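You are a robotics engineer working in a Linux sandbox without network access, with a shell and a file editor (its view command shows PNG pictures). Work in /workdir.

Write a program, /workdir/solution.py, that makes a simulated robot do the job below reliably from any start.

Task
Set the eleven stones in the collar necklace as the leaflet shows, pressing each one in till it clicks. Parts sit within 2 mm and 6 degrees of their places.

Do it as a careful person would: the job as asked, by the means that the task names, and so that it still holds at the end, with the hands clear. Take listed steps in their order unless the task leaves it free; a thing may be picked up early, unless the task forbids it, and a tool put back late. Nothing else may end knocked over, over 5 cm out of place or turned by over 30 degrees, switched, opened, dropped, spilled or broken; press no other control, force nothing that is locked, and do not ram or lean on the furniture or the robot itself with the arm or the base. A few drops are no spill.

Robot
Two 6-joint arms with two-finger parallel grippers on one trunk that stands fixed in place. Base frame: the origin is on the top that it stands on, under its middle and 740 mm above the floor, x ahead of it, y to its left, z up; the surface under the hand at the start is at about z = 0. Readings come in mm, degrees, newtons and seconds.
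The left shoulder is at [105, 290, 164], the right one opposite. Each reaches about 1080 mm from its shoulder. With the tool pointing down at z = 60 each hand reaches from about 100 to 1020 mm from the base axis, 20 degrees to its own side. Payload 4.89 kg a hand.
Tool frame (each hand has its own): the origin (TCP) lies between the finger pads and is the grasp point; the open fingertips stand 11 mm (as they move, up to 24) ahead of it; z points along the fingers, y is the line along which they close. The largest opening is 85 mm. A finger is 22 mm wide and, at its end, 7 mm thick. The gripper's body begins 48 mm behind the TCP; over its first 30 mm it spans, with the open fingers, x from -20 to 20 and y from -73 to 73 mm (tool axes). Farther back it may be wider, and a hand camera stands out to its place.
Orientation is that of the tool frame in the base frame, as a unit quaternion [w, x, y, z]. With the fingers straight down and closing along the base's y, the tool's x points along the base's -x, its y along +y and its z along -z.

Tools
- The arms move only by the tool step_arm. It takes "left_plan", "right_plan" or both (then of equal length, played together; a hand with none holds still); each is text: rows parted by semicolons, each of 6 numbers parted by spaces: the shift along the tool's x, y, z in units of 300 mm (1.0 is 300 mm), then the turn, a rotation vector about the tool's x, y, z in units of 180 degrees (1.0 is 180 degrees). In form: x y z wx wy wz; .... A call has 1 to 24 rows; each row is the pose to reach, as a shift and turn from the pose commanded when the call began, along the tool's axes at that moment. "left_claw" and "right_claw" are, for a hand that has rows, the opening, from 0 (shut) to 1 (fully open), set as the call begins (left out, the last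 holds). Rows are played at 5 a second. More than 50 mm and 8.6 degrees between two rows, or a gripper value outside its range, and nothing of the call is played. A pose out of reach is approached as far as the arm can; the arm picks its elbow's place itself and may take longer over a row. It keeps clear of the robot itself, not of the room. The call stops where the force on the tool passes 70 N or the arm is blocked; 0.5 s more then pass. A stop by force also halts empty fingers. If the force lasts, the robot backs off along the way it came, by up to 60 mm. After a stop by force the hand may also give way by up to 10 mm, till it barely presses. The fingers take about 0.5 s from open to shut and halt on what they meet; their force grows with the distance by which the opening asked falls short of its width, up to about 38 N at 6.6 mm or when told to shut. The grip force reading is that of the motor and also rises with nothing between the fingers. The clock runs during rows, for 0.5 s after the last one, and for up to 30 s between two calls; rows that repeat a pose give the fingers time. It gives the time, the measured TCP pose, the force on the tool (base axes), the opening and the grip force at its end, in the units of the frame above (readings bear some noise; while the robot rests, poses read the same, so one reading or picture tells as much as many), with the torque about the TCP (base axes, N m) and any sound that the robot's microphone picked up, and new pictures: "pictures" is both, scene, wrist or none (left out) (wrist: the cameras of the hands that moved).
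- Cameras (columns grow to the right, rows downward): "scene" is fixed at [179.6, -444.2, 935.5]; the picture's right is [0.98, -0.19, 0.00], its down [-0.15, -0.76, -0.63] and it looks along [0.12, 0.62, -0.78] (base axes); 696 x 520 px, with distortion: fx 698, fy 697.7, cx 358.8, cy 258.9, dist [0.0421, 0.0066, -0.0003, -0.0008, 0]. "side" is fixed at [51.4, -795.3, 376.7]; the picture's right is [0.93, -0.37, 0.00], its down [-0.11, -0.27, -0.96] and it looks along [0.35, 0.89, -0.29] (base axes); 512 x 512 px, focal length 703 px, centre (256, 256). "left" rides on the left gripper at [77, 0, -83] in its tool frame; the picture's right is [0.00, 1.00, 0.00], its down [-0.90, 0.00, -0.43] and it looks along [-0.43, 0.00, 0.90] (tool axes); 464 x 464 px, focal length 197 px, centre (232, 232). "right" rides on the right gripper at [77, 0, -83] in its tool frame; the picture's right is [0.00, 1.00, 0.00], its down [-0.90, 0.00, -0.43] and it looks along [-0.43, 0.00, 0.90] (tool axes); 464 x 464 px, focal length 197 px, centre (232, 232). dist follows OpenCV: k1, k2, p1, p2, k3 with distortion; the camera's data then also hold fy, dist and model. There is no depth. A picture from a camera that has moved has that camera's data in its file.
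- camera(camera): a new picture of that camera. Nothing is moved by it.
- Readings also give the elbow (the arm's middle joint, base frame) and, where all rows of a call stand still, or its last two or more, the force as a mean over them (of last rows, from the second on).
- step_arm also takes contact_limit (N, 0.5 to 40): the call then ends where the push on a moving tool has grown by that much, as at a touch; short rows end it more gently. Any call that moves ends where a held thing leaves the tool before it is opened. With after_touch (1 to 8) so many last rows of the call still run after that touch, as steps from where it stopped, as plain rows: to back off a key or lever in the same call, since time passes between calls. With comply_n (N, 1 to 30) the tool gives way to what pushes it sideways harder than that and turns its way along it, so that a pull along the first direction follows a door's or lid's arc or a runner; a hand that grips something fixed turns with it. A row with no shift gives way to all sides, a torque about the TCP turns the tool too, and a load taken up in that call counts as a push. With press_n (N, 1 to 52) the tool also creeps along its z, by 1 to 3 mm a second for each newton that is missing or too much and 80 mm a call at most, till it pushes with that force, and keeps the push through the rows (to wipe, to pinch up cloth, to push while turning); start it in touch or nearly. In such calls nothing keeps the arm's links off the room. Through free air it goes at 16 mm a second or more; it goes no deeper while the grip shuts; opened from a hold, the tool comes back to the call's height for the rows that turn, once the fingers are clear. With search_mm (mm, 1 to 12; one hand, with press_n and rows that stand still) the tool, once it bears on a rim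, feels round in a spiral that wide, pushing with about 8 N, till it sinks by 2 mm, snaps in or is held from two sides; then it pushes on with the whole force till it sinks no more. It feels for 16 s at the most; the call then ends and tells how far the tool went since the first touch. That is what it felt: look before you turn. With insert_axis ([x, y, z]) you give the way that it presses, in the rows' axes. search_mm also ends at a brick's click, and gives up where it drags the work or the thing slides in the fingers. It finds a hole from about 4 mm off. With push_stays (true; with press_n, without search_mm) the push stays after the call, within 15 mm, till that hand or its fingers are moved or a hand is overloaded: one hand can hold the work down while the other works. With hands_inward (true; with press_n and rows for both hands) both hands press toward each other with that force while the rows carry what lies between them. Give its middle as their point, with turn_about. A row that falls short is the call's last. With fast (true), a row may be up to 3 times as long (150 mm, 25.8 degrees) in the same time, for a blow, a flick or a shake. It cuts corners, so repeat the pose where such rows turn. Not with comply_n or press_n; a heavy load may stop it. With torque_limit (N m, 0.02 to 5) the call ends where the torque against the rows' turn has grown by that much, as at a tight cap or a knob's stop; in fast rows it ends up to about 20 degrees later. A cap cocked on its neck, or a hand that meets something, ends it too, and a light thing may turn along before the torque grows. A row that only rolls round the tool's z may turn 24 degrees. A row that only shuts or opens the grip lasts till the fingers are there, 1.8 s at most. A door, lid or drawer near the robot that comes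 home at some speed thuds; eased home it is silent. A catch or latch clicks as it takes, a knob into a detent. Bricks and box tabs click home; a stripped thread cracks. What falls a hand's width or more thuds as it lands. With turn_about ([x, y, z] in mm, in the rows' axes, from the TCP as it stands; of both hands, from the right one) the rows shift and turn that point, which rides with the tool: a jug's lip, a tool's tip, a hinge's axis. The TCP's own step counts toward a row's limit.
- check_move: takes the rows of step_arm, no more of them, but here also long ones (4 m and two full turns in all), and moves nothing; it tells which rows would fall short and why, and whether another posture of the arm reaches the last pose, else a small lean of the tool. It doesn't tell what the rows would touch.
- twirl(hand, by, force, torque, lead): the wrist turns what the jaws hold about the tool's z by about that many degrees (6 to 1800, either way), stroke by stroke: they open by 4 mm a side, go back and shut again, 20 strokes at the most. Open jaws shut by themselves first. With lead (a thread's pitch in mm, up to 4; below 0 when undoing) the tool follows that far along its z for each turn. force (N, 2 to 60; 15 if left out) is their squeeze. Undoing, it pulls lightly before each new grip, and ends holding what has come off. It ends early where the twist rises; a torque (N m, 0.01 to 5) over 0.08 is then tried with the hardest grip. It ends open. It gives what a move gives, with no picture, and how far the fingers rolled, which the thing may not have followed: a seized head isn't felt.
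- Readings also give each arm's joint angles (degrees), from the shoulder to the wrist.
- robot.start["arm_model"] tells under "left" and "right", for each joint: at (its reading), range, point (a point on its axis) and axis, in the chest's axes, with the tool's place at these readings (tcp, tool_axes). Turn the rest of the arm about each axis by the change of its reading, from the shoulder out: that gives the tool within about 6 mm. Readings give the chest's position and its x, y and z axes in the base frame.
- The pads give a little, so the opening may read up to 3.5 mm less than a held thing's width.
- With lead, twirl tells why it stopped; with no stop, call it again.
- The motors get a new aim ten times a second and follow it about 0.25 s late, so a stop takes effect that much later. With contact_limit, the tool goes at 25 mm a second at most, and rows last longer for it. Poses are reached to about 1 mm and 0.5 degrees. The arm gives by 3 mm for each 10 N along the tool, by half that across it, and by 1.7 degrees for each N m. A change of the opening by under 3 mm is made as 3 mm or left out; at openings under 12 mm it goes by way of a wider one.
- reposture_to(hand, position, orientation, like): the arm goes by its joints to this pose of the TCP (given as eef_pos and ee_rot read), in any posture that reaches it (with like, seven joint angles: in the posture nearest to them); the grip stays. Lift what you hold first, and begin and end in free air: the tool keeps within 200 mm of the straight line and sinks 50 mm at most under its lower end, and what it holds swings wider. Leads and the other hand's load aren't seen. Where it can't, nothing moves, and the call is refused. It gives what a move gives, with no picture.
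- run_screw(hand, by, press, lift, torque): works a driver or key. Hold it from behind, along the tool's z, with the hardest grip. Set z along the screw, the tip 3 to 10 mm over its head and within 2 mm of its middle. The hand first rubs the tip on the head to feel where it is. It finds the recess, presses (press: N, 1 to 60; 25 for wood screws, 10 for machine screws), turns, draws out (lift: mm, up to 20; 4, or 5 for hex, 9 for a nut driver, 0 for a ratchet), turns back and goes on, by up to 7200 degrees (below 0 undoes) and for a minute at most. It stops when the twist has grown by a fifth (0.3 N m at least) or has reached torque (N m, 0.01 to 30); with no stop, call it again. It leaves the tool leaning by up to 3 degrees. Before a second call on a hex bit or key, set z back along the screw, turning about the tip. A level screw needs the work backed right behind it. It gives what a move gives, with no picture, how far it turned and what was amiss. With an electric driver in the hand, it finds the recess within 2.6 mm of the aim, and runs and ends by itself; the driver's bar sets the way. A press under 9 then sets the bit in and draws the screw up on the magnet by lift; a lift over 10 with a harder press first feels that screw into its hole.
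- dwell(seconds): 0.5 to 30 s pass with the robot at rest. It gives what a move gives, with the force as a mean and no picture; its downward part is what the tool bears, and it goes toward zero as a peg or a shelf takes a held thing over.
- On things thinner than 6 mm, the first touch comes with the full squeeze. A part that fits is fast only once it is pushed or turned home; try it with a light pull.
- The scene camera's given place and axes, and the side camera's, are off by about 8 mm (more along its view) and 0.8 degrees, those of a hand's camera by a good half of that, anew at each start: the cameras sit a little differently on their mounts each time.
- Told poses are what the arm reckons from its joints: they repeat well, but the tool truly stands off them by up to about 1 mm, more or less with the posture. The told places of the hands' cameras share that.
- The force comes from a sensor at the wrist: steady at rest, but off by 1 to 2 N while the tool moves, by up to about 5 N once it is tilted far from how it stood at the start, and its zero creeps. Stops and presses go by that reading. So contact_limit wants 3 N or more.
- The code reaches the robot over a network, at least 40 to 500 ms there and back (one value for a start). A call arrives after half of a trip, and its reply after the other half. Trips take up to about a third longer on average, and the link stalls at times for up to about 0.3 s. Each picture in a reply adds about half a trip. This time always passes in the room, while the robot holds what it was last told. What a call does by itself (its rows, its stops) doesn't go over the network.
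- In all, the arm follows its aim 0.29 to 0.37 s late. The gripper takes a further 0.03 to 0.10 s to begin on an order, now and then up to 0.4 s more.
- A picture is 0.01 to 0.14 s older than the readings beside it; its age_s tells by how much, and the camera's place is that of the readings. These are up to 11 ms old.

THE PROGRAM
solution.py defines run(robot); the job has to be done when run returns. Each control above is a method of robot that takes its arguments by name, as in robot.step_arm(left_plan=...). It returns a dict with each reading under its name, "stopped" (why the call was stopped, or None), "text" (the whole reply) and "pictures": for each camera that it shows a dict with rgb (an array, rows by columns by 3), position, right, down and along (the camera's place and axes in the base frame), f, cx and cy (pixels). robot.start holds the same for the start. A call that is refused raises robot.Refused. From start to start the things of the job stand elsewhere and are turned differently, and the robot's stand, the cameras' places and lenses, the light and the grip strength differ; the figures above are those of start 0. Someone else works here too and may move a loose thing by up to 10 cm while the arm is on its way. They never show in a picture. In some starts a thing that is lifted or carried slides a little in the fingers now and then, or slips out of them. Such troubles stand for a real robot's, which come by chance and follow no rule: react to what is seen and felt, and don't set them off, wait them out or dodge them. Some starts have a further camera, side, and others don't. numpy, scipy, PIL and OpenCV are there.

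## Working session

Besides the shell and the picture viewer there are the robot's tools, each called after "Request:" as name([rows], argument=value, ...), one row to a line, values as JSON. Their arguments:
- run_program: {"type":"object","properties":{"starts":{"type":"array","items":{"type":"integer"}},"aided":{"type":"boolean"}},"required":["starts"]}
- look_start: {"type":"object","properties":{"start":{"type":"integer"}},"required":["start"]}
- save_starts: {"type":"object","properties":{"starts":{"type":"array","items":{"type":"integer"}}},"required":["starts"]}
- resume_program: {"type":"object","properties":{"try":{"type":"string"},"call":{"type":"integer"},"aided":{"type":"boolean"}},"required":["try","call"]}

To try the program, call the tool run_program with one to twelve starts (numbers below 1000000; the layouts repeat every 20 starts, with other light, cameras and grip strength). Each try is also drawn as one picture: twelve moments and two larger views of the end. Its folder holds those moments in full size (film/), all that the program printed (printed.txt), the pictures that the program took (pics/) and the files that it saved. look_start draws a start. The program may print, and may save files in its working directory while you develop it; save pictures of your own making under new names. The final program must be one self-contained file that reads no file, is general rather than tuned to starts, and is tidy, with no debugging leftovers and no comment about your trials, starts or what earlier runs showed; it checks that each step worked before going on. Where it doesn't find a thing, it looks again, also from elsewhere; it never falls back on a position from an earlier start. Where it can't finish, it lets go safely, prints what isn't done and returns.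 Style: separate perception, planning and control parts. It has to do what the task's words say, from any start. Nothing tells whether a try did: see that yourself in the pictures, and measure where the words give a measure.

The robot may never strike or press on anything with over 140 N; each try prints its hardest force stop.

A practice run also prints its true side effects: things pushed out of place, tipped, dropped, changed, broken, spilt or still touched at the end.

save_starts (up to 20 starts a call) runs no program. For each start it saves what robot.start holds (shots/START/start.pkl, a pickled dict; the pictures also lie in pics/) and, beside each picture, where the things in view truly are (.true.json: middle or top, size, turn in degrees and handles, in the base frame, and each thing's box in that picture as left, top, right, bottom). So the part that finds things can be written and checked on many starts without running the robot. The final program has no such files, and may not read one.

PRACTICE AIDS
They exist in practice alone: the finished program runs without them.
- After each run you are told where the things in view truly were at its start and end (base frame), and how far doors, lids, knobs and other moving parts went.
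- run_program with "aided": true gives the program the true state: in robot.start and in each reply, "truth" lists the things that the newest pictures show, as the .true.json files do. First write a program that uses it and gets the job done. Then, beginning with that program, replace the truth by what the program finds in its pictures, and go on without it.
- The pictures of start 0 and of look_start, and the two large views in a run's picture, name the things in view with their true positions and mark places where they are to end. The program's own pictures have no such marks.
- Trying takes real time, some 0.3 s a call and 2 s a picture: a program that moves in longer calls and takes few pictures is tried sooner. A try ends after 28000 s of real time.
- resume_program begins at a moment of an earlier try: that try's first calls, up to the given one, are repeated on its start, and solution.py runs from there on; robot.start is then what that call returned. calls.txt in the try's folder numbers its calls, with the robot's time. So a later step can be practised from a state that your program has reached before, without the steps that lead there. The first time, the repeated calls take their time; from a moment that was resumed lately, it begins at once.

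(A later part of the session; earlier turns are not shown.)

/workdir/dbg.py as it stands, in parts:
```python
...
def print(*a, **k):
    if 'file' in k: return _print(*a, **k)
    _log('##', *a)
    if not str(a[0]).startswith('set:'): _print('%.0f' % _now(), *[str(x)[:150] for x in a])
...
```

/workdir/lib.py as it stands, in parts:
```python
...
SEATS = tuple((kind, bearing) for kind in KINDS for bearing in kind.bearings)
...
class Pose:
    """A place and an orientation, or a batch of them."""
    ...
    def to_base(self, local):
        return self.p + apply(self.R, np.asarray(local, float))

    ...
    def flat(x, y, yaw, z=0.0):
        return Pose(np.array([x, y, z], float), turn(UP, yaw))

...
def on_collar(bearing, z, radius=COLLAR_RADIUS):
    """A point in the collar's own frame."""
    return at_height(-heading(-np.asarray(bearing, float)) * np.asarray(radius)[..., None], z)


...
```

Request:
run_program(starts=[140,141,142,143,144,145,146,147,148,149,154,157])

```text
start 140: the program ran to its end; ended at 506 s after 218 calls; force stops 0; side effects: none; picture: runs/029_start140/film.png
truly, at the start (base frame, mm): carnelian stone middle [265.0, 20.0, 21.0], turned 11.0 degrees; turquoise stone middle [278.0, -15.0, 21.0], turned -178.0 degrees; turquoise stone middle [195.0, 271.0, 9.0], turned -21.0 degrees; moonstone stone middle [236.0, -64.0, 20.0], turned 11.0 degrees; moonstone stone middle [319.0, -274.0, 8.0], turned 91.0 degrees; lapis stone middle [221.0, -225.0, 8.0], turned -29.0 degrees; lapis stone middle [282.0, 316.0, 8.0], turned -173.0 degrees; amber stone middle [382.0, 136.0, 20.0], turned -43.0 degrees; amber stone middle [207.0, 31.0, 8.0], turned -136.0 degrees; jade stone middle [263.0, 79.0, 20.0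], turned -47.0 degrees; jade stone middle [436.0, 242.0, 20.0], turned 29.0 degrees; collar necklace leaflet middle [630.0, 84.0, 133.0], turned -90.0 degrees; setting board middle [355.0, 35.0, 10.0], turned -90.0 degrees; collar necklace middle [357.0, 35.0, 16.0], turned -90.0 degrees
truly, at the end (base frame, mm): carnelian stone middle [290.0, 37.0, 23.0], turned 35.0 degrees; turquoise stone middle [297.0, 2.0, 23.0], turned -158.0 degrees; turquoise stone middle [298.0, 71.0, 23.0], turned -51.0 degrees; moonstone stone middle [316.0, -23.0, 23.0], turned 20.0 degrees; moonstone stone middle [318.0, 96.0, 23.0], turned 120.0 degrees; lapis stone middle [342.0, -38.0, 22.0], turned 81.0 degrees; lapis stone middle [344.0, 110.0, 22.0], turned 77.0 degrees; amber stone middle [369.0, -42.0, 22.0], turned -134.0 degrees; amber stone middle [371.0, 114.0, 22.0], turned -87.0 degrees; jade stone middle [397.0, 108.0, 22.0], turned -36.0 degrees; jade stone middle [395.0, -37.0, 22.0], turned 48.0 degrees; collar necklace leaflet middle [630.0, 84.0, 133.0], turned -90.0 degrees
set: carnelian
set: turquoise
set: turquoise
set: moonstone
set: moonstone
set: lapis
the next lapis isn't found
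set: lapis
set: amber
set: amber
set: jade
set: jade
all eleven stones are set

start 141: the program ran to its end; ended at 605 s after 249 calls; force stops 0; side effects: none; picture: runs/029_start141/film.png
truly, at the start (base frame, mm): carnelian stone middle [356.0, 207.0, 9.0], turned 1.0 degrees; turquoise stone middle [247.0, -339.0, 9.0], turned 173.0 degrees; turquoise stone middle [456.0, 212.0, 9.0], turned -54.0 degrees; moonstone stone middle [239.0, 154.0, 20.0], turned -144.0 degrees; moonstone stone middle [251.0, -122.0, 20.0], turned -82.0 degrees; lapis stone middle [414.0, -339.0, 8.0], turned -129.0 degrees; lapis stone middle [301.0, 47.0, 20.0], turned -40.0 degrees; amber stone middle [220.0, 69.0, 9.0], turned 91.0 degrees; amber stone middle [292.0, -181.0, 20.0], turned 73.0 degrees; jade stone middle [215.0, -56.0, 8.0], turned 67.0 degrees; jade stone middle [455.0, -179.0, 20.0], turned -112.0 degrees; collar necklace leaflet middle [615.0, -6.0, 133.0], turned -85.0 degrees; setting board middle [355.0, -65.0, 10.0], turned -90.0 degrees; collar necklace middle [357.0, -65.0, 16.0], turned -90.0 degrees
truly, at the end (base frame, mm): carnelian stone middle [290.0, -65.0, 23.0], turned 2.0 degrees; turquoise stone middle [298.0, -31.0, 23.0], turned -126.0 degrees; turquoise stone middle [298.0, -99.0, 23.0], turned -53.0 degrees; moonstone stone middle [318.0, -6.0, 23.0], turned -159.0 degrees; moonstone stone middle [317.0, -124.0, 23.0], turned -91.0 degrees; lapis stone middle [343.0, -139.0, 22.0], turned -157.0 degrees; lapis stone middle [343.0, 9.0, 22.0], turned -56.0 degrees; amber stone middle [371.0, -143.0, 22.0], turned 64.0 degrees; amber stone middle [371.0, 13.0, 22.0], turned 154.0 degrees; jade stone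 middle [396.0, 8.0, 22.0], turned 27.0 degrees; jade stone middle [396.0, -138.0, 22.0], turned -102.0 degrees
set: carnelian
set: turquoise
set: turquoise
set: moonstone
set: moonstone
set: lapis
set: lapis
set: amber
set: amber
set: jade
set: jade
all eleven stones are set

start 142: the program ran to its end; ended at 542 s after 207 calls; force stops 0; side effects: none; picture: runs/029_start142/film.png
truly, at the start (base frame, mm): carnelian stone middle [213.0, -139.0, 9.0], turned 75.0 degrees; turquoise stone middle [272.0, -97.0, 21.0], turned -126.0 degrees; turquoise stone middle [256.0, -188.0, 21.0], turned -63.0 degrees; moonstone stone middle [238.0, 224.0, 8.0], turned -80.0 degrees; moonstone stone middle [214.0, -78.0, 8.0], turned -121.0 degrees; lapis stone middle [269.0, -371.0, 8.0], turned 126.0 degrees; lapis stone middle [415.0, 203.0, 8.0], turned 175.0 degrees; amber stone middle [193.0, 125.0, 8.0], turned 147.0 degrees; amber stone middle [211.0, -289.0, 8.0], turned -96.0 degrees; jade stone middle [251.0, -262.0, 20.0], turned 134.0 degrees; jade stone middle [454.0, -190.0, 20.0], turned 25.0 degrees; collar necklace leaflet middle [603.0, -100.0, 133.0], turned -94.0 degrees; setting board middle [355.0, -65.0, 10.0], turned -90.0 degrees; collar necklace middle [357.0, -65.0, 16.0], turned -90.0 degrees; care kit leaflet middle [464.0, -765.0, 133.0], turned -90.0 degrees; polish bottle middle [245.0, -710.0, 41.0], turned -90.0 degrees
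truly, at the end (base frame, mm): carnelian stone middle [290.0, -63.0, 23.0], turned 7.0 degrees; turquoise stone middle [298.0, -29.0, 23.0], turned -104.0 degrees; turquoise stone middle [297.0, -98.0, 23.0], turned -73.0 degrees; moonstone stone middle [318.0, -4.0, 23.0], turned 179.0 degrees; moonstone stone middle [316.0, -123.0, 23.0], turned -151.0 degrees; lapis stone middle [342.0, -138.0, 22.0], turned -84.0 degrees; lapis stone middle [344.0, 10.0, 22.0], turned 105.0 degrees; amber stone middle [372.0, 14.0, 22.0], turned -152.0 degrees; amber stone middle [370.0, -142.0, 22.0], turned -126.0 degrees; jade stone middle [395.0, -138.0, 22.0], turned 158.0 degrees; jade stone middle [397.0, 8.0, 22.0], turned 62.0 degrees; collar necklace leaflet middle [603.0, -100.0, 133.0], turned -94.0 degrees
set: carnelian
set: turquoise
set: turquoise
set: moonstone
set: moonstone
set: lapis
set: lapis
set: amber
set: amber
set: jade
set: jade
all eleven stones are set

start 143: the program ran to its end; ended at 463 s after 209 calls; force stops 0; side effects: none; picture: runs/029_start143/film.png
truly, at the start (base frame, mm): carnelian stone middle [284.0, 55.0, 23.0], turned -80.0 degrees; turquoise stone middle [366.0, -61.0, 21.0], turned 171.0 degrees; turquoise stone middle [452.0, 140.0, 21.0], turned 80.0 degrees; moonstone stone middle [274.0, -6.0, 20.0], turned 33.0 degrees; moonstone stone middle [312.0, 152.0, 20.0], turned -29.0 degrees; lapis stone middle [447.0, -152.0, 20.0], turned -43.0 degrees; lapis stone middle [258.0, 122.0, 20.0], turned -171.0 degrees; amber stone middle [411.0, 341.0, 8.0], turned -166.0 degrees; amber stone middle [261.0, -90.0, 20.0], turned -41.0 degrees; jade stone middle [422.0, -72.0, 20.0], turned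 -54.0 degrees; jade stone middle [212.0, -43.0, 8.0], turned 18.0 degrees; collar necklace leaflet middle [604.0, -26.0, 133.0], turned -92.0 degrees; setting board middle [355.0, 35.0, 10.0], turned -90.0 degrees; collar necklace middle [357.0, 35.0, 16.0], turned -90.0 degrees
truly, at the end (base frame, mm): carnelian stone middle [290.0, 35.0, 23.0], turned -160.0 degrees; turquoise stone middle [298.0, 1.0, 23.0], turned -148.0 degrees; turquoise stone middle [298.0, 70.0, 23.0], turned 70.0 degrees; moonstone stone middle [317.0, 95.0, 23.0], turned 45.0 degrees; moonstone stone middle [317.0, -24.0, 23.0], turned -148.0 degrees; lapis stone middle [343.0, -38.0, 22.0], turned -42.0 degrees; lapis stone middle [343.0, 110.0, 22.0], turned 140.0 degrees; amber stone middle [371.0, -42.0, 22.0], turned -166.0 degrees; amber stone middle [371.0, 114.0, 22.0], turned 29.0 degrees; jade stone middle [396.0, 108.0, 22.0], turned -44.0 degrees; jade stone middle [396.0, -37.0, 22.0], turned 9.0 degrees; collar necklace leaflet middle [604.0, -26.0, 133.0], turned -92.0 degrees
set: carnelian
set: turquoise
set: turquoise
set: moonstone
set: moonstone
set: lapis
set: lapis
set: amber
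set: amber
set: jade
set: jade
all eleven stones are set

start 144: the program ran to its end; ended at 668 s after 243 calls; force stops 0; side effects: none; picture: runs/029_start144/film.png
truly, at the start (base frame, mm): carnelian stone middle [292.0, 317.0, 9.0], turned -162.0 degrees; turquoise stone middle [193.0, -69.0, 9.0], turned 169.0 degrees; turquoise stone middle [219.0, 189.0, 9.0], turned 109.0 degrees; moonstone stone middle [473.0, 263.0, 20.0], turned -55.0 degrees; moonstone stone middle [198.0, -225.0, 8.0], turned 66.0 degrees; lapis stone middle [430.0, -275.0, 8.0], turned -9.0 degrees; lapis stone middle [244.0, 44.0, 20.0], turned 72.0 degrees; amber stone middle [249.0, 242.0, 20.0], turned -43.0 degrees; amber stone middle [387.0, 150.0, 20.0], turned 141.0 degrees; jade stone middle [364.0, -258.0, 8.0], turned 39.0 degrees; jade stone middle [433.0, -88.0, 20.0], turned -174.0 degrees; collar necklace leaflet middle [618.0, 38.0, 133.0], turned -92.0 degrees; window handle middle [779.0, -293.0, 587.0], turned to 0.0 degrees (shut 0.0, open 90.0); setting board middle [355.0, 35.0, 10.0], turned -90.0 degrees; collar necklace middle [357.0, 35.0, 16.0], turned -90.0 degrees
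truly, at the end (base frame, mm): carnelian stone middle [290.0, 38.0, 23.0], turned 159.0 degrees; turquoise stone middle [298.0, 72.0, 23.0], turned 131.0 degrees; turquoise stone middle [297.0, 3.0, 23.0], turned 39.0 degrees; moonstone stone middle [318.0, 96.0, 23.0], turned -75.0 degrees; moonstone stone middle [316.0, -22.0, 23.0], turned 155.0 degrees; lapis stone middle [342.0, -37.0, 22.0], turned 111.0 degrees; lapis stone middle [344.0, 110.0, 22.0], turned 11.0 degrees; amber stone middle [372.0, 114.0, 22.0], turned -14.0 degrees; amber stone middle [369.0, -42.0, 22.0], turned 70.0 degrees; jade stone middle [397.0, 108.0, 22.0], turned 133.0 degrees; jade stone middle [394.0, -37.0, 22.0], turned 166.0 degrees; window handle middle [779.0, -293.0, 587.0], turned to 0.0 degrees (shut 0.0, open 90.0); collar necklace leaflet middle [618.0, 38.0, 133.0], turned -92.0 degrees
truly, parts that move: window handle turns from 0 (shut) to 90 (open) degrees: 0 at the start, 0 to 0 on the way, 0 at the end
set: carnelian
the turquoise slipped out of the fingers
set: turquoise
set: turquoise
set: moonstone
set: moonstone
set: lapis
set: lapis
set: amber
set: amber
set: jade
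set: jade
all eleven stones are set

start 145: the program ran to its end; ended at 690 s after 259 calls; force stops 0; side effects: none; picture: runs/029_start145/film.png
truly, at the start (base frame, mm): carnelian stone middle [271.0, 28.0, 21.0], turned -127.0 degrees; turquoise stone middle [216.0, -256.0, 9.0], turned -49.0 degrees; turquoise stone middle [258.0, -137.0, 21.0], turned -2.0 degrees; moonstone stone middle [356.0, 31.0, 20.0], turned -103.0 degrees; moonstone stone middle [214.0, 49.0, 8.0], turned -175.0 degrees; lapis stone middle [228.0, -322.0, 10.0], turned -79.0 degrees; lapis stone middle [463.0, 57.0, 20.0], turned -99.0 degrees; amber stone middle [139.0, -57.0, 9.0], turned 87.0 degrees; amber stone middle [401.0, 56.0, 20.0], turned -164.0 degrees; jade stone middle [436.0, -361.0, 8.0], turned -174.0 degrees; jade stone middle [237.0, 212.0, 8.0], turned -179.0 degrees; collar necklace leaflet middle [620.0, 1.0, 133.0], turned -87.0 degrees; setting board middle [355.0, -65.0, 10.0], turned -90.0 degrees; collar necklace middle [357.0, -65.0, 16.0], turned -90.0 degrees
truly, at the end (base frame, mm): carnelian stone middle [290.0, -68.0, 23.0], turned -65.0 degrees; turquoise stone middle [296.0, -34.0, 23.0], turned 3.0 degrees; turquoise stone middle [299.0, -102.0, 23.0], turned -31.0 degrees; moonstone stone middle [319.0, -126.0, 23.0], turned -131.0 degrees; moonstone stone middle [315.0, -8.0, 23.0], turned -154.0 degrees; lapis stone middle [345.0, -140.0, 22.0], turned -111.0 degrees; lapis stone middle [340.0, 8.0, 22.0], turned -119.0 degrees; amber stone middle [368.0, 13.0, 22.0], turned 171.0 degrees; amber stone middle [373.0, -143.0, 22.0], turned -74.0 degrees; jade stone middle [398.0, -137.0, 22.0], turned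 124.0 degrees; jade stone middle [393.0, 8.0, 22.0], turned -158.0 degrees
set: carnelian
set: turquoise
set: turquoise
set: moonstone
set: moonstone
set: lapis
set: lapis
set: amber
set: amber
set: jade
the jade isn't where it was
set: jade
all eleven stones are set

start 146: the program ran to its end; ended at 515 s after 206 calls; force stops 0; side effects: none; picture: runs/029_start146/film.png
truly, at the start (base frame, mm): carnelian stone middle [197.0, 64.0, 9.0], turned -172.0 degrees; turquoise stone middle [200.0, -181.0, 9.0], turned 2.0 degrees; turquoise stone middle [435.0, 47.0, 21.0], turned -100.0 degrees; moonstone stone middle [475.0, 206.0, 8.0], turned 51.0 degrees; moonstone stone middle [189.0, -287.0, 8.0], turned 2.0 degrees; lapis stone middle [258.0, -97.0, 20.0], turned -33.0 degrees; lapis stone middle [216.0, -70.0, 8.0], turned 44.0 degrees; amber stone middle [419.0, 229.0, 8.0], turned -2.0 degrees; amber stone middle [453.0, -268.0, 20.0], turned -115.0 degrees; jade stone middle [423.0, -156.0, 20.0], turned -48.0 degrees; jade stone middle [270.0, 225.0, 8.0], turned 81.0 degrees; collar necklace leaflet middle [613.0, -146.0, 133.0], turned -91.0 degrees; setting board middle [355.0, -65.0, 10.0], turned -90.0 degrees; collar necklace middle [357.0, -65.0, 16.0], turned -90.0 degrees
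truly, at the end (base frame, mm): carnelian stone middle [290.0, -65.0, 23.0], turned -132.0 degrees; turquoise stone middle [298.0, -31.0, 23.0], turned 13.0 degrees; turquoise stone middle [298.0, -99.0, 23.0], turned 130.0 degrees; moonstone stone middle [317.0, -6.0, 23.0], turned 0.0 degrees; moonstone stone middle [317.0, -124.0, 23.0], turned 112.0 degrees; lapis stone middle [343.0, -139.0, 22.0], turned -3.0 degrees; lapis stone middle [343.0, 9.0, 22.0], turned 74.0 degrees; amber stone middle [370.0, 13.0, 22.0], turned -32.0 degrees; amber stone middle [371.0, -143.0, 22.0], turned 26.0 degrees; jade stone middle [396.0, -138.0, 22.0], turned -39.0 degrees; jade stone middle [396.0, 8.0, 22.0], turned -30.0 degrees; collar necklace leaflet middle [613.0, -146.0, 133.0], turned -91.0 degrees
set: carnelian
set: turquoise
set: turquoise
set: moonstone
set: moonstone
set: lapis
set: lapis
set: amber
set: amber
set: jade
set: jade
all eleven stones are set

start 147: the program ran to its end; ended at 514 s after 232 calls; force stops 0; side effects: none; picture: runs/029_start147/film.png
truly, at the start (base frame, mm): carnelian stone middle [310.0, 39.0, 21.0], turned -140.0 degrees; turquoise stone middle [479.0, -326.0, 11.0], turned 88.0 degrees; turquoise stone middle [270.0, -78.0, 22.0], turned 115.0 degrees; moonstone stone middle [368.0, -174.0, 20.0], turned -155.0 degrees; moonstone stone middle [506.0, -91.0, 8.0], turned -171.0 degrees; lapis stone middle [383.0, 49.0, 20.0], turned -100.0 degrees; lapis stone middle [466.0, 28.0, 20.0], turned 129.0 degrees; amber stone middle [352.0, 236.0, 8.0], turned 164.0 degrees; amber stone middle [245.0, 66.0, 20.0], turned 145.0 degrees; jade stone middle [406.0, -173.0, 20.0], turned -114.0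 degrees; jade stone middle [268.0, -128.0, 20.0], turned -166.0 degrees; collar necklace leaflet middle [619.0, -24.0, 133.0], turned -92.0 degrees; setting board middle [355.0, -65.0, 10.0], turned -90.0 degrees; collar necklace middle [357.0, -65.0, 16.0], turned -90.0 degrees
truly, at the end (base frame, mm): carnelian stone middle [290.0, -66.0, 23.0], turned -99.0 degrees; turquoise stone middle [298.0, -31.0, 23.0], turned -147.0 degrees; turquoise stone middle [298.0, -100.0, 23.0], turned 62.0 degrees; moonstone stone middle [317.0, -6.0, 23.0], turned -165.0 degrees; moonstone stone middle [318.0, -125.0, 23.0], turned -49.0 degrees; lapis stone middle [343.0, 9.0, 22.0], turned -149.0 degrees; lapis stone middle [344.0, -139.0, 22.0], turned 20.0 degrees; amber stone middle [371.0, -143.0, 22.0], turned 80.0 degrees; amber stone middle [370.0, 13.0, 22.0], turned 146.0 degrees; jade stone middle [396.0, 8.0, 22.0], turned -103.0 degrees; jade stone middle [396.0, -138.0, 22.0], turned -106.0 degrees
set: carnelian
set: turquoise
set: turquoise
set: moonstone
set: moonstone
set: lapis
set: lapis
set: amber
set: amber
set: jade
set: jade
all eleven stones are set

start 148: the program ran to its end; ended at 552 s after 209 calls; force stops 0; side effects: none; picture: runs/029_start148/film.png
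truly, at the start (base frame, mm): carnelian stone middle [277.0, 83.0, 21.0], turned -116.0 degrees; turquoise stone middle [414.0, -261.0, 9.0], turned -175.0 degrees; turquoise stone middle [205.0, 27.0, 9.0], turned 166.0 degrees; moonstone stone middle [292.0, 147.0, 20.0], turned -165.0 degrees; moonstone stone middle [442.0, 159.0, 20.0], turned 179.0 degrees; lapis stone middle [185.0, -76.0, 8.0], turned 109.0 degrees; lapis stone middle [227.0, 171.0, 10.0], turned -35.0 degrees; amber stone middle [360.0, 331.0, 8.0], turned 139.0 degrees; amber stone middle [258.0, -250.0, 8.0], turned -59.0 degrees; jade stone middle [332.0, 162.0, 20.0], turned -133.0 degrees; jade stone middle [271.0, 326.0, 8.0], turned 35.0 degrees; collar necklace leaflet middle [620.0, 83.0, 133.0], turned -88.0 degrees; setting board middle [355.0, 35.0, 10.0], turned -90.0 degrees; collar necklace middle [357.0, 35.0, 16.0], turned -90.0 degrees
truly, at the end (base frame, mm): carnelian stone middle [290.0, 37.0, 23.0], turned -46.0 degrees; turquoise stone middle [298.0, 71.0, 23.0], turned -75.0 degrees; turquoise stone middle [297.0, 2.0, 23.0], turned -165.0 degrees; moonstone stone middle [316.0, -23.0, 23.0], turned -136.0 degrees; moonstone stone middle [318.0, 96.0, 23.0], turned 109.0 degrees; lapis stone middle [342.0, -38.0, 22.0], turned 159.0 degrees; lapis stone middle [344.0, 110.0, 22.0], turned -14.0 degrees; amber stone middle [371.0, 114.0, 22.0], turned 110.0 degrees; amber stone middle [370.0, -42.0, 22.0], turned 90.0 degrees; jade stone middle [395.0, -38.0, 22.0], turned 155.0 degrees; jade stone middle [397.0, 108.0, 22.0], turned -155.0 degrees; collar necklace leaflet middle [620.0, 83.0, 133.0], turned -88.0 degrees
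set: carnelian
set: turquoise
set: turquoise
set: moonstone
set: moonstone
set: lapis
set: lapis
set: amber
set: amber
set: jade
set: jade
all eleven stones are set

start 149: the program ran to its end; ended at 797 s after 307 calls; force stops 0; side effects: none; picture: runs/029_start149/film.png
truly, at the start (base frame, mm): carnelian stone middle [317.0, 240.0, 9.0], turned 144.0 degrees; turquoise stone middle [391.0, -317.0, 21.0], turned 12.0 degrees; turquoise stone middle [283.0, -139.0, 21.0], turned -102.0 degrees; moonstone stone middle [188.0, 84.0, 8.0], turned -99.0 degrees; moonstone stone middle [465.0, -276.0, 20.0], turned -86.0 degrees; lapis stone middle [474.0, -327.0, 10.0], turned 33.0 degrees; lapis stone middle [206.0, 24.0, 8.0], turned 9.0 degrees; amber stone middle [353.0, 187.0, 20.0], turned 140.0 degrees; amber stone middle [252.0, -38.0, 20.0], turned 173.0 degrees; jade stone middle [499.0, -160.0, 8.0], turned 128.0 degrees; jade stone middle [422.0, 219.0, 8.0], turned -171.0 degrees; collar necklace leaflet middle [603.0, -45.0, 133.0], turned -90.0 degrees; setting board middle [355.0, -65.0, 10.0], turned -90.0 degrees; collar necklace middle [357.0, -65.0, 16.0], turned -90.0 degrees
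truly, at the end (base frame, mm): carnelian stone middle [292.0, -62.0, 23.0], turned 121.0 degrees; turquoise stone middle [298.0, -96.0, 23.0], turned 39.0 degrees; turquoise stone middle [301.0, -28.0, 23.0], turned -75.0 degrees; moonstone stone middle [316.0, -123.0, 23.0], turned -72.0 degrees; moonstone stone middle [322.0, -4.0, 23.0], turned -98.0 degrees; lapis stone middle [349.0, 9.0, 22.0], turned 152.0 degrees; lapis stone middle [341.0, -138.0, 22.0], turned 169.0 degrees; amber stone middle [376.0, 12.0, 22.0], turned 64.0 degrees; amber stone middle [369.0, -144.0, 22.0], turned -140.0 degrees; jade stone middle [394.0, -140.0, 22.0], turned -62.0 degrees; jade stone middle [401.0, 5.0, 22.0], turned 80.0 degrees; collar necklace leaflet middle [603.0, -45.0, 133.0], turned -90.0 degrees
set: carnelian
set: turquoise
set: turquoise
set: moonstone
set: moonstone
set: lapis
set: lapis
set: amber
set: amber
set: jade
set: jade
all eleven stones are set

start 154: the program ran to its end; ended at 687 s after 285 calls; force stops 0; side effects: none; picture: runs/029_start154/film.png
truly, at the start (base frame, mm): carnelian stone middle [228.0, 78.0, 13.0], turned 58.0 degrees; turquoise stone middle [438.0, -327.0, 12.0], turned -104.0 degrees; turquoise stone middle [208.0, -164.0, 9.0], turned -150.0 degrees; moonstone stone middle [387.0, -171.0, 20.0], turned 13.0 degrees; moonstone stone middle [521.0, -282.0, 11.0], turned 87.0 degrees; lapis stone middle [469.0, -227.0, 20.0], turned 162.0 degrees; lapis stone middle [282.0, 212.0, 8.0], turned -162.0 degrees; amber stone middle [255.0, -14.0, 20.0], turned -177.0 degrees; amber stone middle [444.0, 43.0, 20.0], turned 86.0 degrees; jade stone middle [308.0, -194.0, 20.0], turned -37.0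 degrees; jade stone middle [440.0, 232.0, 8.0], turned 79.0 degrees; collar necklace leaflet middle [613.0, -21.0, 133.0], turned -91.0 degrees
truly, at the end (base frame, mm): carnelian stone middle [290.0, -64.0, 23.0], turned 149.0 degrees; turquoise stone middle [297.0, -98.0, 23.0], turned -62.0 degrees; turquoise stone middle [299.0, -29.0, 23.0], turned -171.0 degrees; moonstone stone middle [316.0, -123.0, 23.0], turned 61.0 degrees; moonstone stone middle [318.0, -5.0, 23.0], turned 56.0 degrees; lapis stone middle [345.0, 9.0, 22.0], turned 132.0 degrees; lapis stone middle [342.0, -139.0, 22.0], turned -20.0 degrees; amber stone middle [369.0, -143.0, 22.0], turned -35.0 degrees; amber stone middle [372.0, 13.0, 22.0], turned -4.0 degrees; jade stone middle [394.0, -139.0, 22.0], turned 69.0 degrees; jade stone middle [397.0, 7.0, 22.0], turned -30.0 degrees
set: carnelian
set: turquoise
set: turquoise
set: moonstone
set: moonstone
set: lapis
the lapis isn't where it was
set: lapis
set: amber
set: amber
set: jade
set: jade
all eleven stones are set

start 157: the program ran to its end; ended at 482 s after 219 calls; force stops 0; side effects: none; picture: runs/029_start157/film.png
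truly, at the start (base frame, mm): carnelian stone middle [414.0, 249.0, 9.0], turned -55.0 degrees; turquoise stone middle [409.0, -358.0, 9.0], turned 35.0 degrees; turquoise stone middle [222.0, -31.0, 9.0], turned -94.0 degrees; moonstone stone middle [434.0, -224.0, 21.0], turned -151.0 degrees; moonstone stone middle [366.0, -167.0, 20.0], turned 56.0 degrees; lapis stone middle [221.0, -243.0, 8.0], turned 119.0 degrees; lapis stone middle [241.0, 203.0, 8.0], turned 7.0 degrees; amber stone middle [320.0, 205.0, 9.0], turned -180.0 degrees; amber stone middle [277.0, -87.0, 22.0], turned 22.0 degrees; jade stone middle [288.0, -370.0, 8.0], turned 75.0 degrees; jade stone middle [219.0, -91.0, 8.0], turned -9.0 degrees; collar necklace leaflet middle [610.0, -3.0, 133.0], turned -95.0 degrees; setting board middle [355.0, -65.0, 10.0], turned -90.0 degrees; collar necklace middle [357.0, -65.0, 16.0], turned -90.0 degrees
truly, at the end (base frame, mm): carnelian stone middle [290.0, -65.0, 23.0], turned -146.0 degrees; turquoise stone middle [298.0, -31.0, 23.0], turned -5.0 degrees; turquoise stone middle [298.0, -99.0, 23.0], turned -154.0 degrees; moonstone stone middle [317.0, -5.0, 23.0], turned -119.0 degrees; moonstone stone middle [318.0, -124.0, 23.0], turned 116.0 degrees; lapis stone middle [344.0, -138.0, 22.0], turned 99.0 degrees; lapis stone middle [343.0, 10.0, 22.0], turned -73.0 degrees; amber stone middle [371.0, -142.0, 22.0], turned 79.0 degrees; amber stone middle [370.0, 14.0, 22.0], turned 43.0 degrees; jade stone middle [396.0, -137.0, 22.0], turned 84.0 degrees; jade stone middle [395.0, 9.0, 22.0], turned -29.0 degrees
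set: carnelian
set: turquoise
set: turquoise
set: moonstone
set: moonstone
set: lapis
set: lapis
set: amber
set: amber
set: jade
set: jade
all eleven stones are set
```

```bash
cd /workdir && cat > chk.py <<'E'
import sys, numpy as np
from lib import *
from scipy.optimize import least_squares
# rows: start, then x y z of carnelian, 2 turquoise, 2 moonstone, 2 lapis, 2 amber, 2 jade
for line in sys.stdin:
    v=line.split()
    if not v: continue
    P=np.array(v[1:],float).reshape(11,3); y0=35 if P[0,1]>0 else -65
    B=np.array([k.bearing for k,_ in SEATS])*np.sign(P[:,1]-P[0,1]); assert len(set(B))==11
    def res(q): return (Pose.flat(*q).to_base(on_collar(B,22.4))-P)
    q=least_squares(lambda q:res(q)[:,:2].ravel(),[368,y0,0]).x; r=res(q)
    print(v[0],'worst off seat %.1f mm, height %.1f mm; collar moved %.1f mm, %.1f deg'%(np.hypot(*r[:,:2].T).max(),np.abs(r[:,2]).max(),np.hypot(q[0]-368,q[1]-y0),q[2]))
E
python3 chk.py <<'E'
140 290 37 23 297 2 23 298 71 23 316 -23 23 318 96 23 342 -38 22 344 110 22 369 -42 22 371 114 22 397 108 22 395 -37 22
141 290 -65 23 298 -31 23 298 -99 23 318 -6 23 317 -124 23 343 -139 22 343 9 22 371 -143 22 371 13 22 396 8 22 396 -138 22
142 290 -63 23 298 -29 23 297 -98 23 318 -4 23 316 -123 23 342 -138 22 344 10 22 372 14 22 370 -142 22 395 -138 22 397 8 22
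143 290 35 23 298 1 23 298 70 23 317 95 23 317 -24 23 343 -38 22 343 110 22 371 -42 22 371 114 22 396 108 22 396 -37 22
144 290 38 23 298 72 23 297 3 23 318 96 23 316 -22 23 342 -37 22 344 110 22 372 114 22 369 -42 22 397 108 22 394 -37 22
145 290 -68 23 296 -34 23 299 -102 23 319 -126 23 315 -8 23 345 -140 22 340 8 22 368 13 22 373 -143 22 398 -137 22 393 8 22
146 290 -65 23 298 -31 23 298 -99 23 317 -6 23 317 -124 23 343 -139 22 343 9 22 370 13 22 371 -143 22 396 -138 22 396 8 22
147 290 -66 23 298 -31 23 298 -100 23 317 -6 23 318 -125 23 343 9 22 344 -139 22 371 -143 22 370 13 22 396 8 22 396 -138 22
148 290 37 23 298 71 23 297 2 23 316 -23 23 318 96 23 342 -38 22 344 110 22 371 114 22 370 -42 22 395 -38 22 397 108 22
149 292 -62 23 298 -96 23 301 -28 23 316 -123 23 322 -4 23 349 9 22 341 -138 22 376 12 22 369 -144 22 394 -140 22 401 5 22
154 290 -64 23 297 -98 23 299 -29 23 316 -123 23 318 -5 23 345 9 22 342 -139 22 369 -143 22 372 13 22 394 -139 22 397 7 22
157 290 -65 23 298 -31 23 298 -99 23 317 -5 23 318 -124 23 344 -138 22 343 10 22 371 -142 22 370 14 22 396 -137 22 395 9 22
E
```

```text
140 worst off seat 0.6 mm, height 0.6 mm; collar moved 0.9 mm, -0.8 deg
141 worst off seat 0.8 mm, height 0.6 mm; collar moved 0.0 mm, -0.1 deg
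142 worst off seat 0.6 mm, height 0.6 mm; collar moved 0.7 mm, -0.8 deg
143 worst off seat 0.6 mm, height 0.6 mm; collar moved 0.7 mm, 0.1 deg
144 worst off seat 0.8 mm, height 0.6 mm; collar moved 1.2 mm, -1.1 deg
145 worst off seat 0.5 mm, height 0.6 mm; collar moved 0.5 mm, 2.0 deg
146 worst off seat 0.6 mm, height 0.6 mm; collar moved 0.2 mm, 0.1 deg
147 worst off seat 0.6 mm, height 0.6 mm; collar moved 0.1 mm, 0.3 deg
148 worst off seat 0.7 mm, height 0.6 mm; collar moved 0.8 mm, -0.7 deg
149 worst off seat 0.7 mm, height 0.6 mm; collar moved 1.8 mm, -2.9 deg
154 worst off seat 0.8 mm, height 0.6 mm; collar moved 0.3 mm, -1.2 deg
157 worst off seat 0.8 mm, height 0.6 mm; collar moved 0.9 mm, 0.4 deg
```

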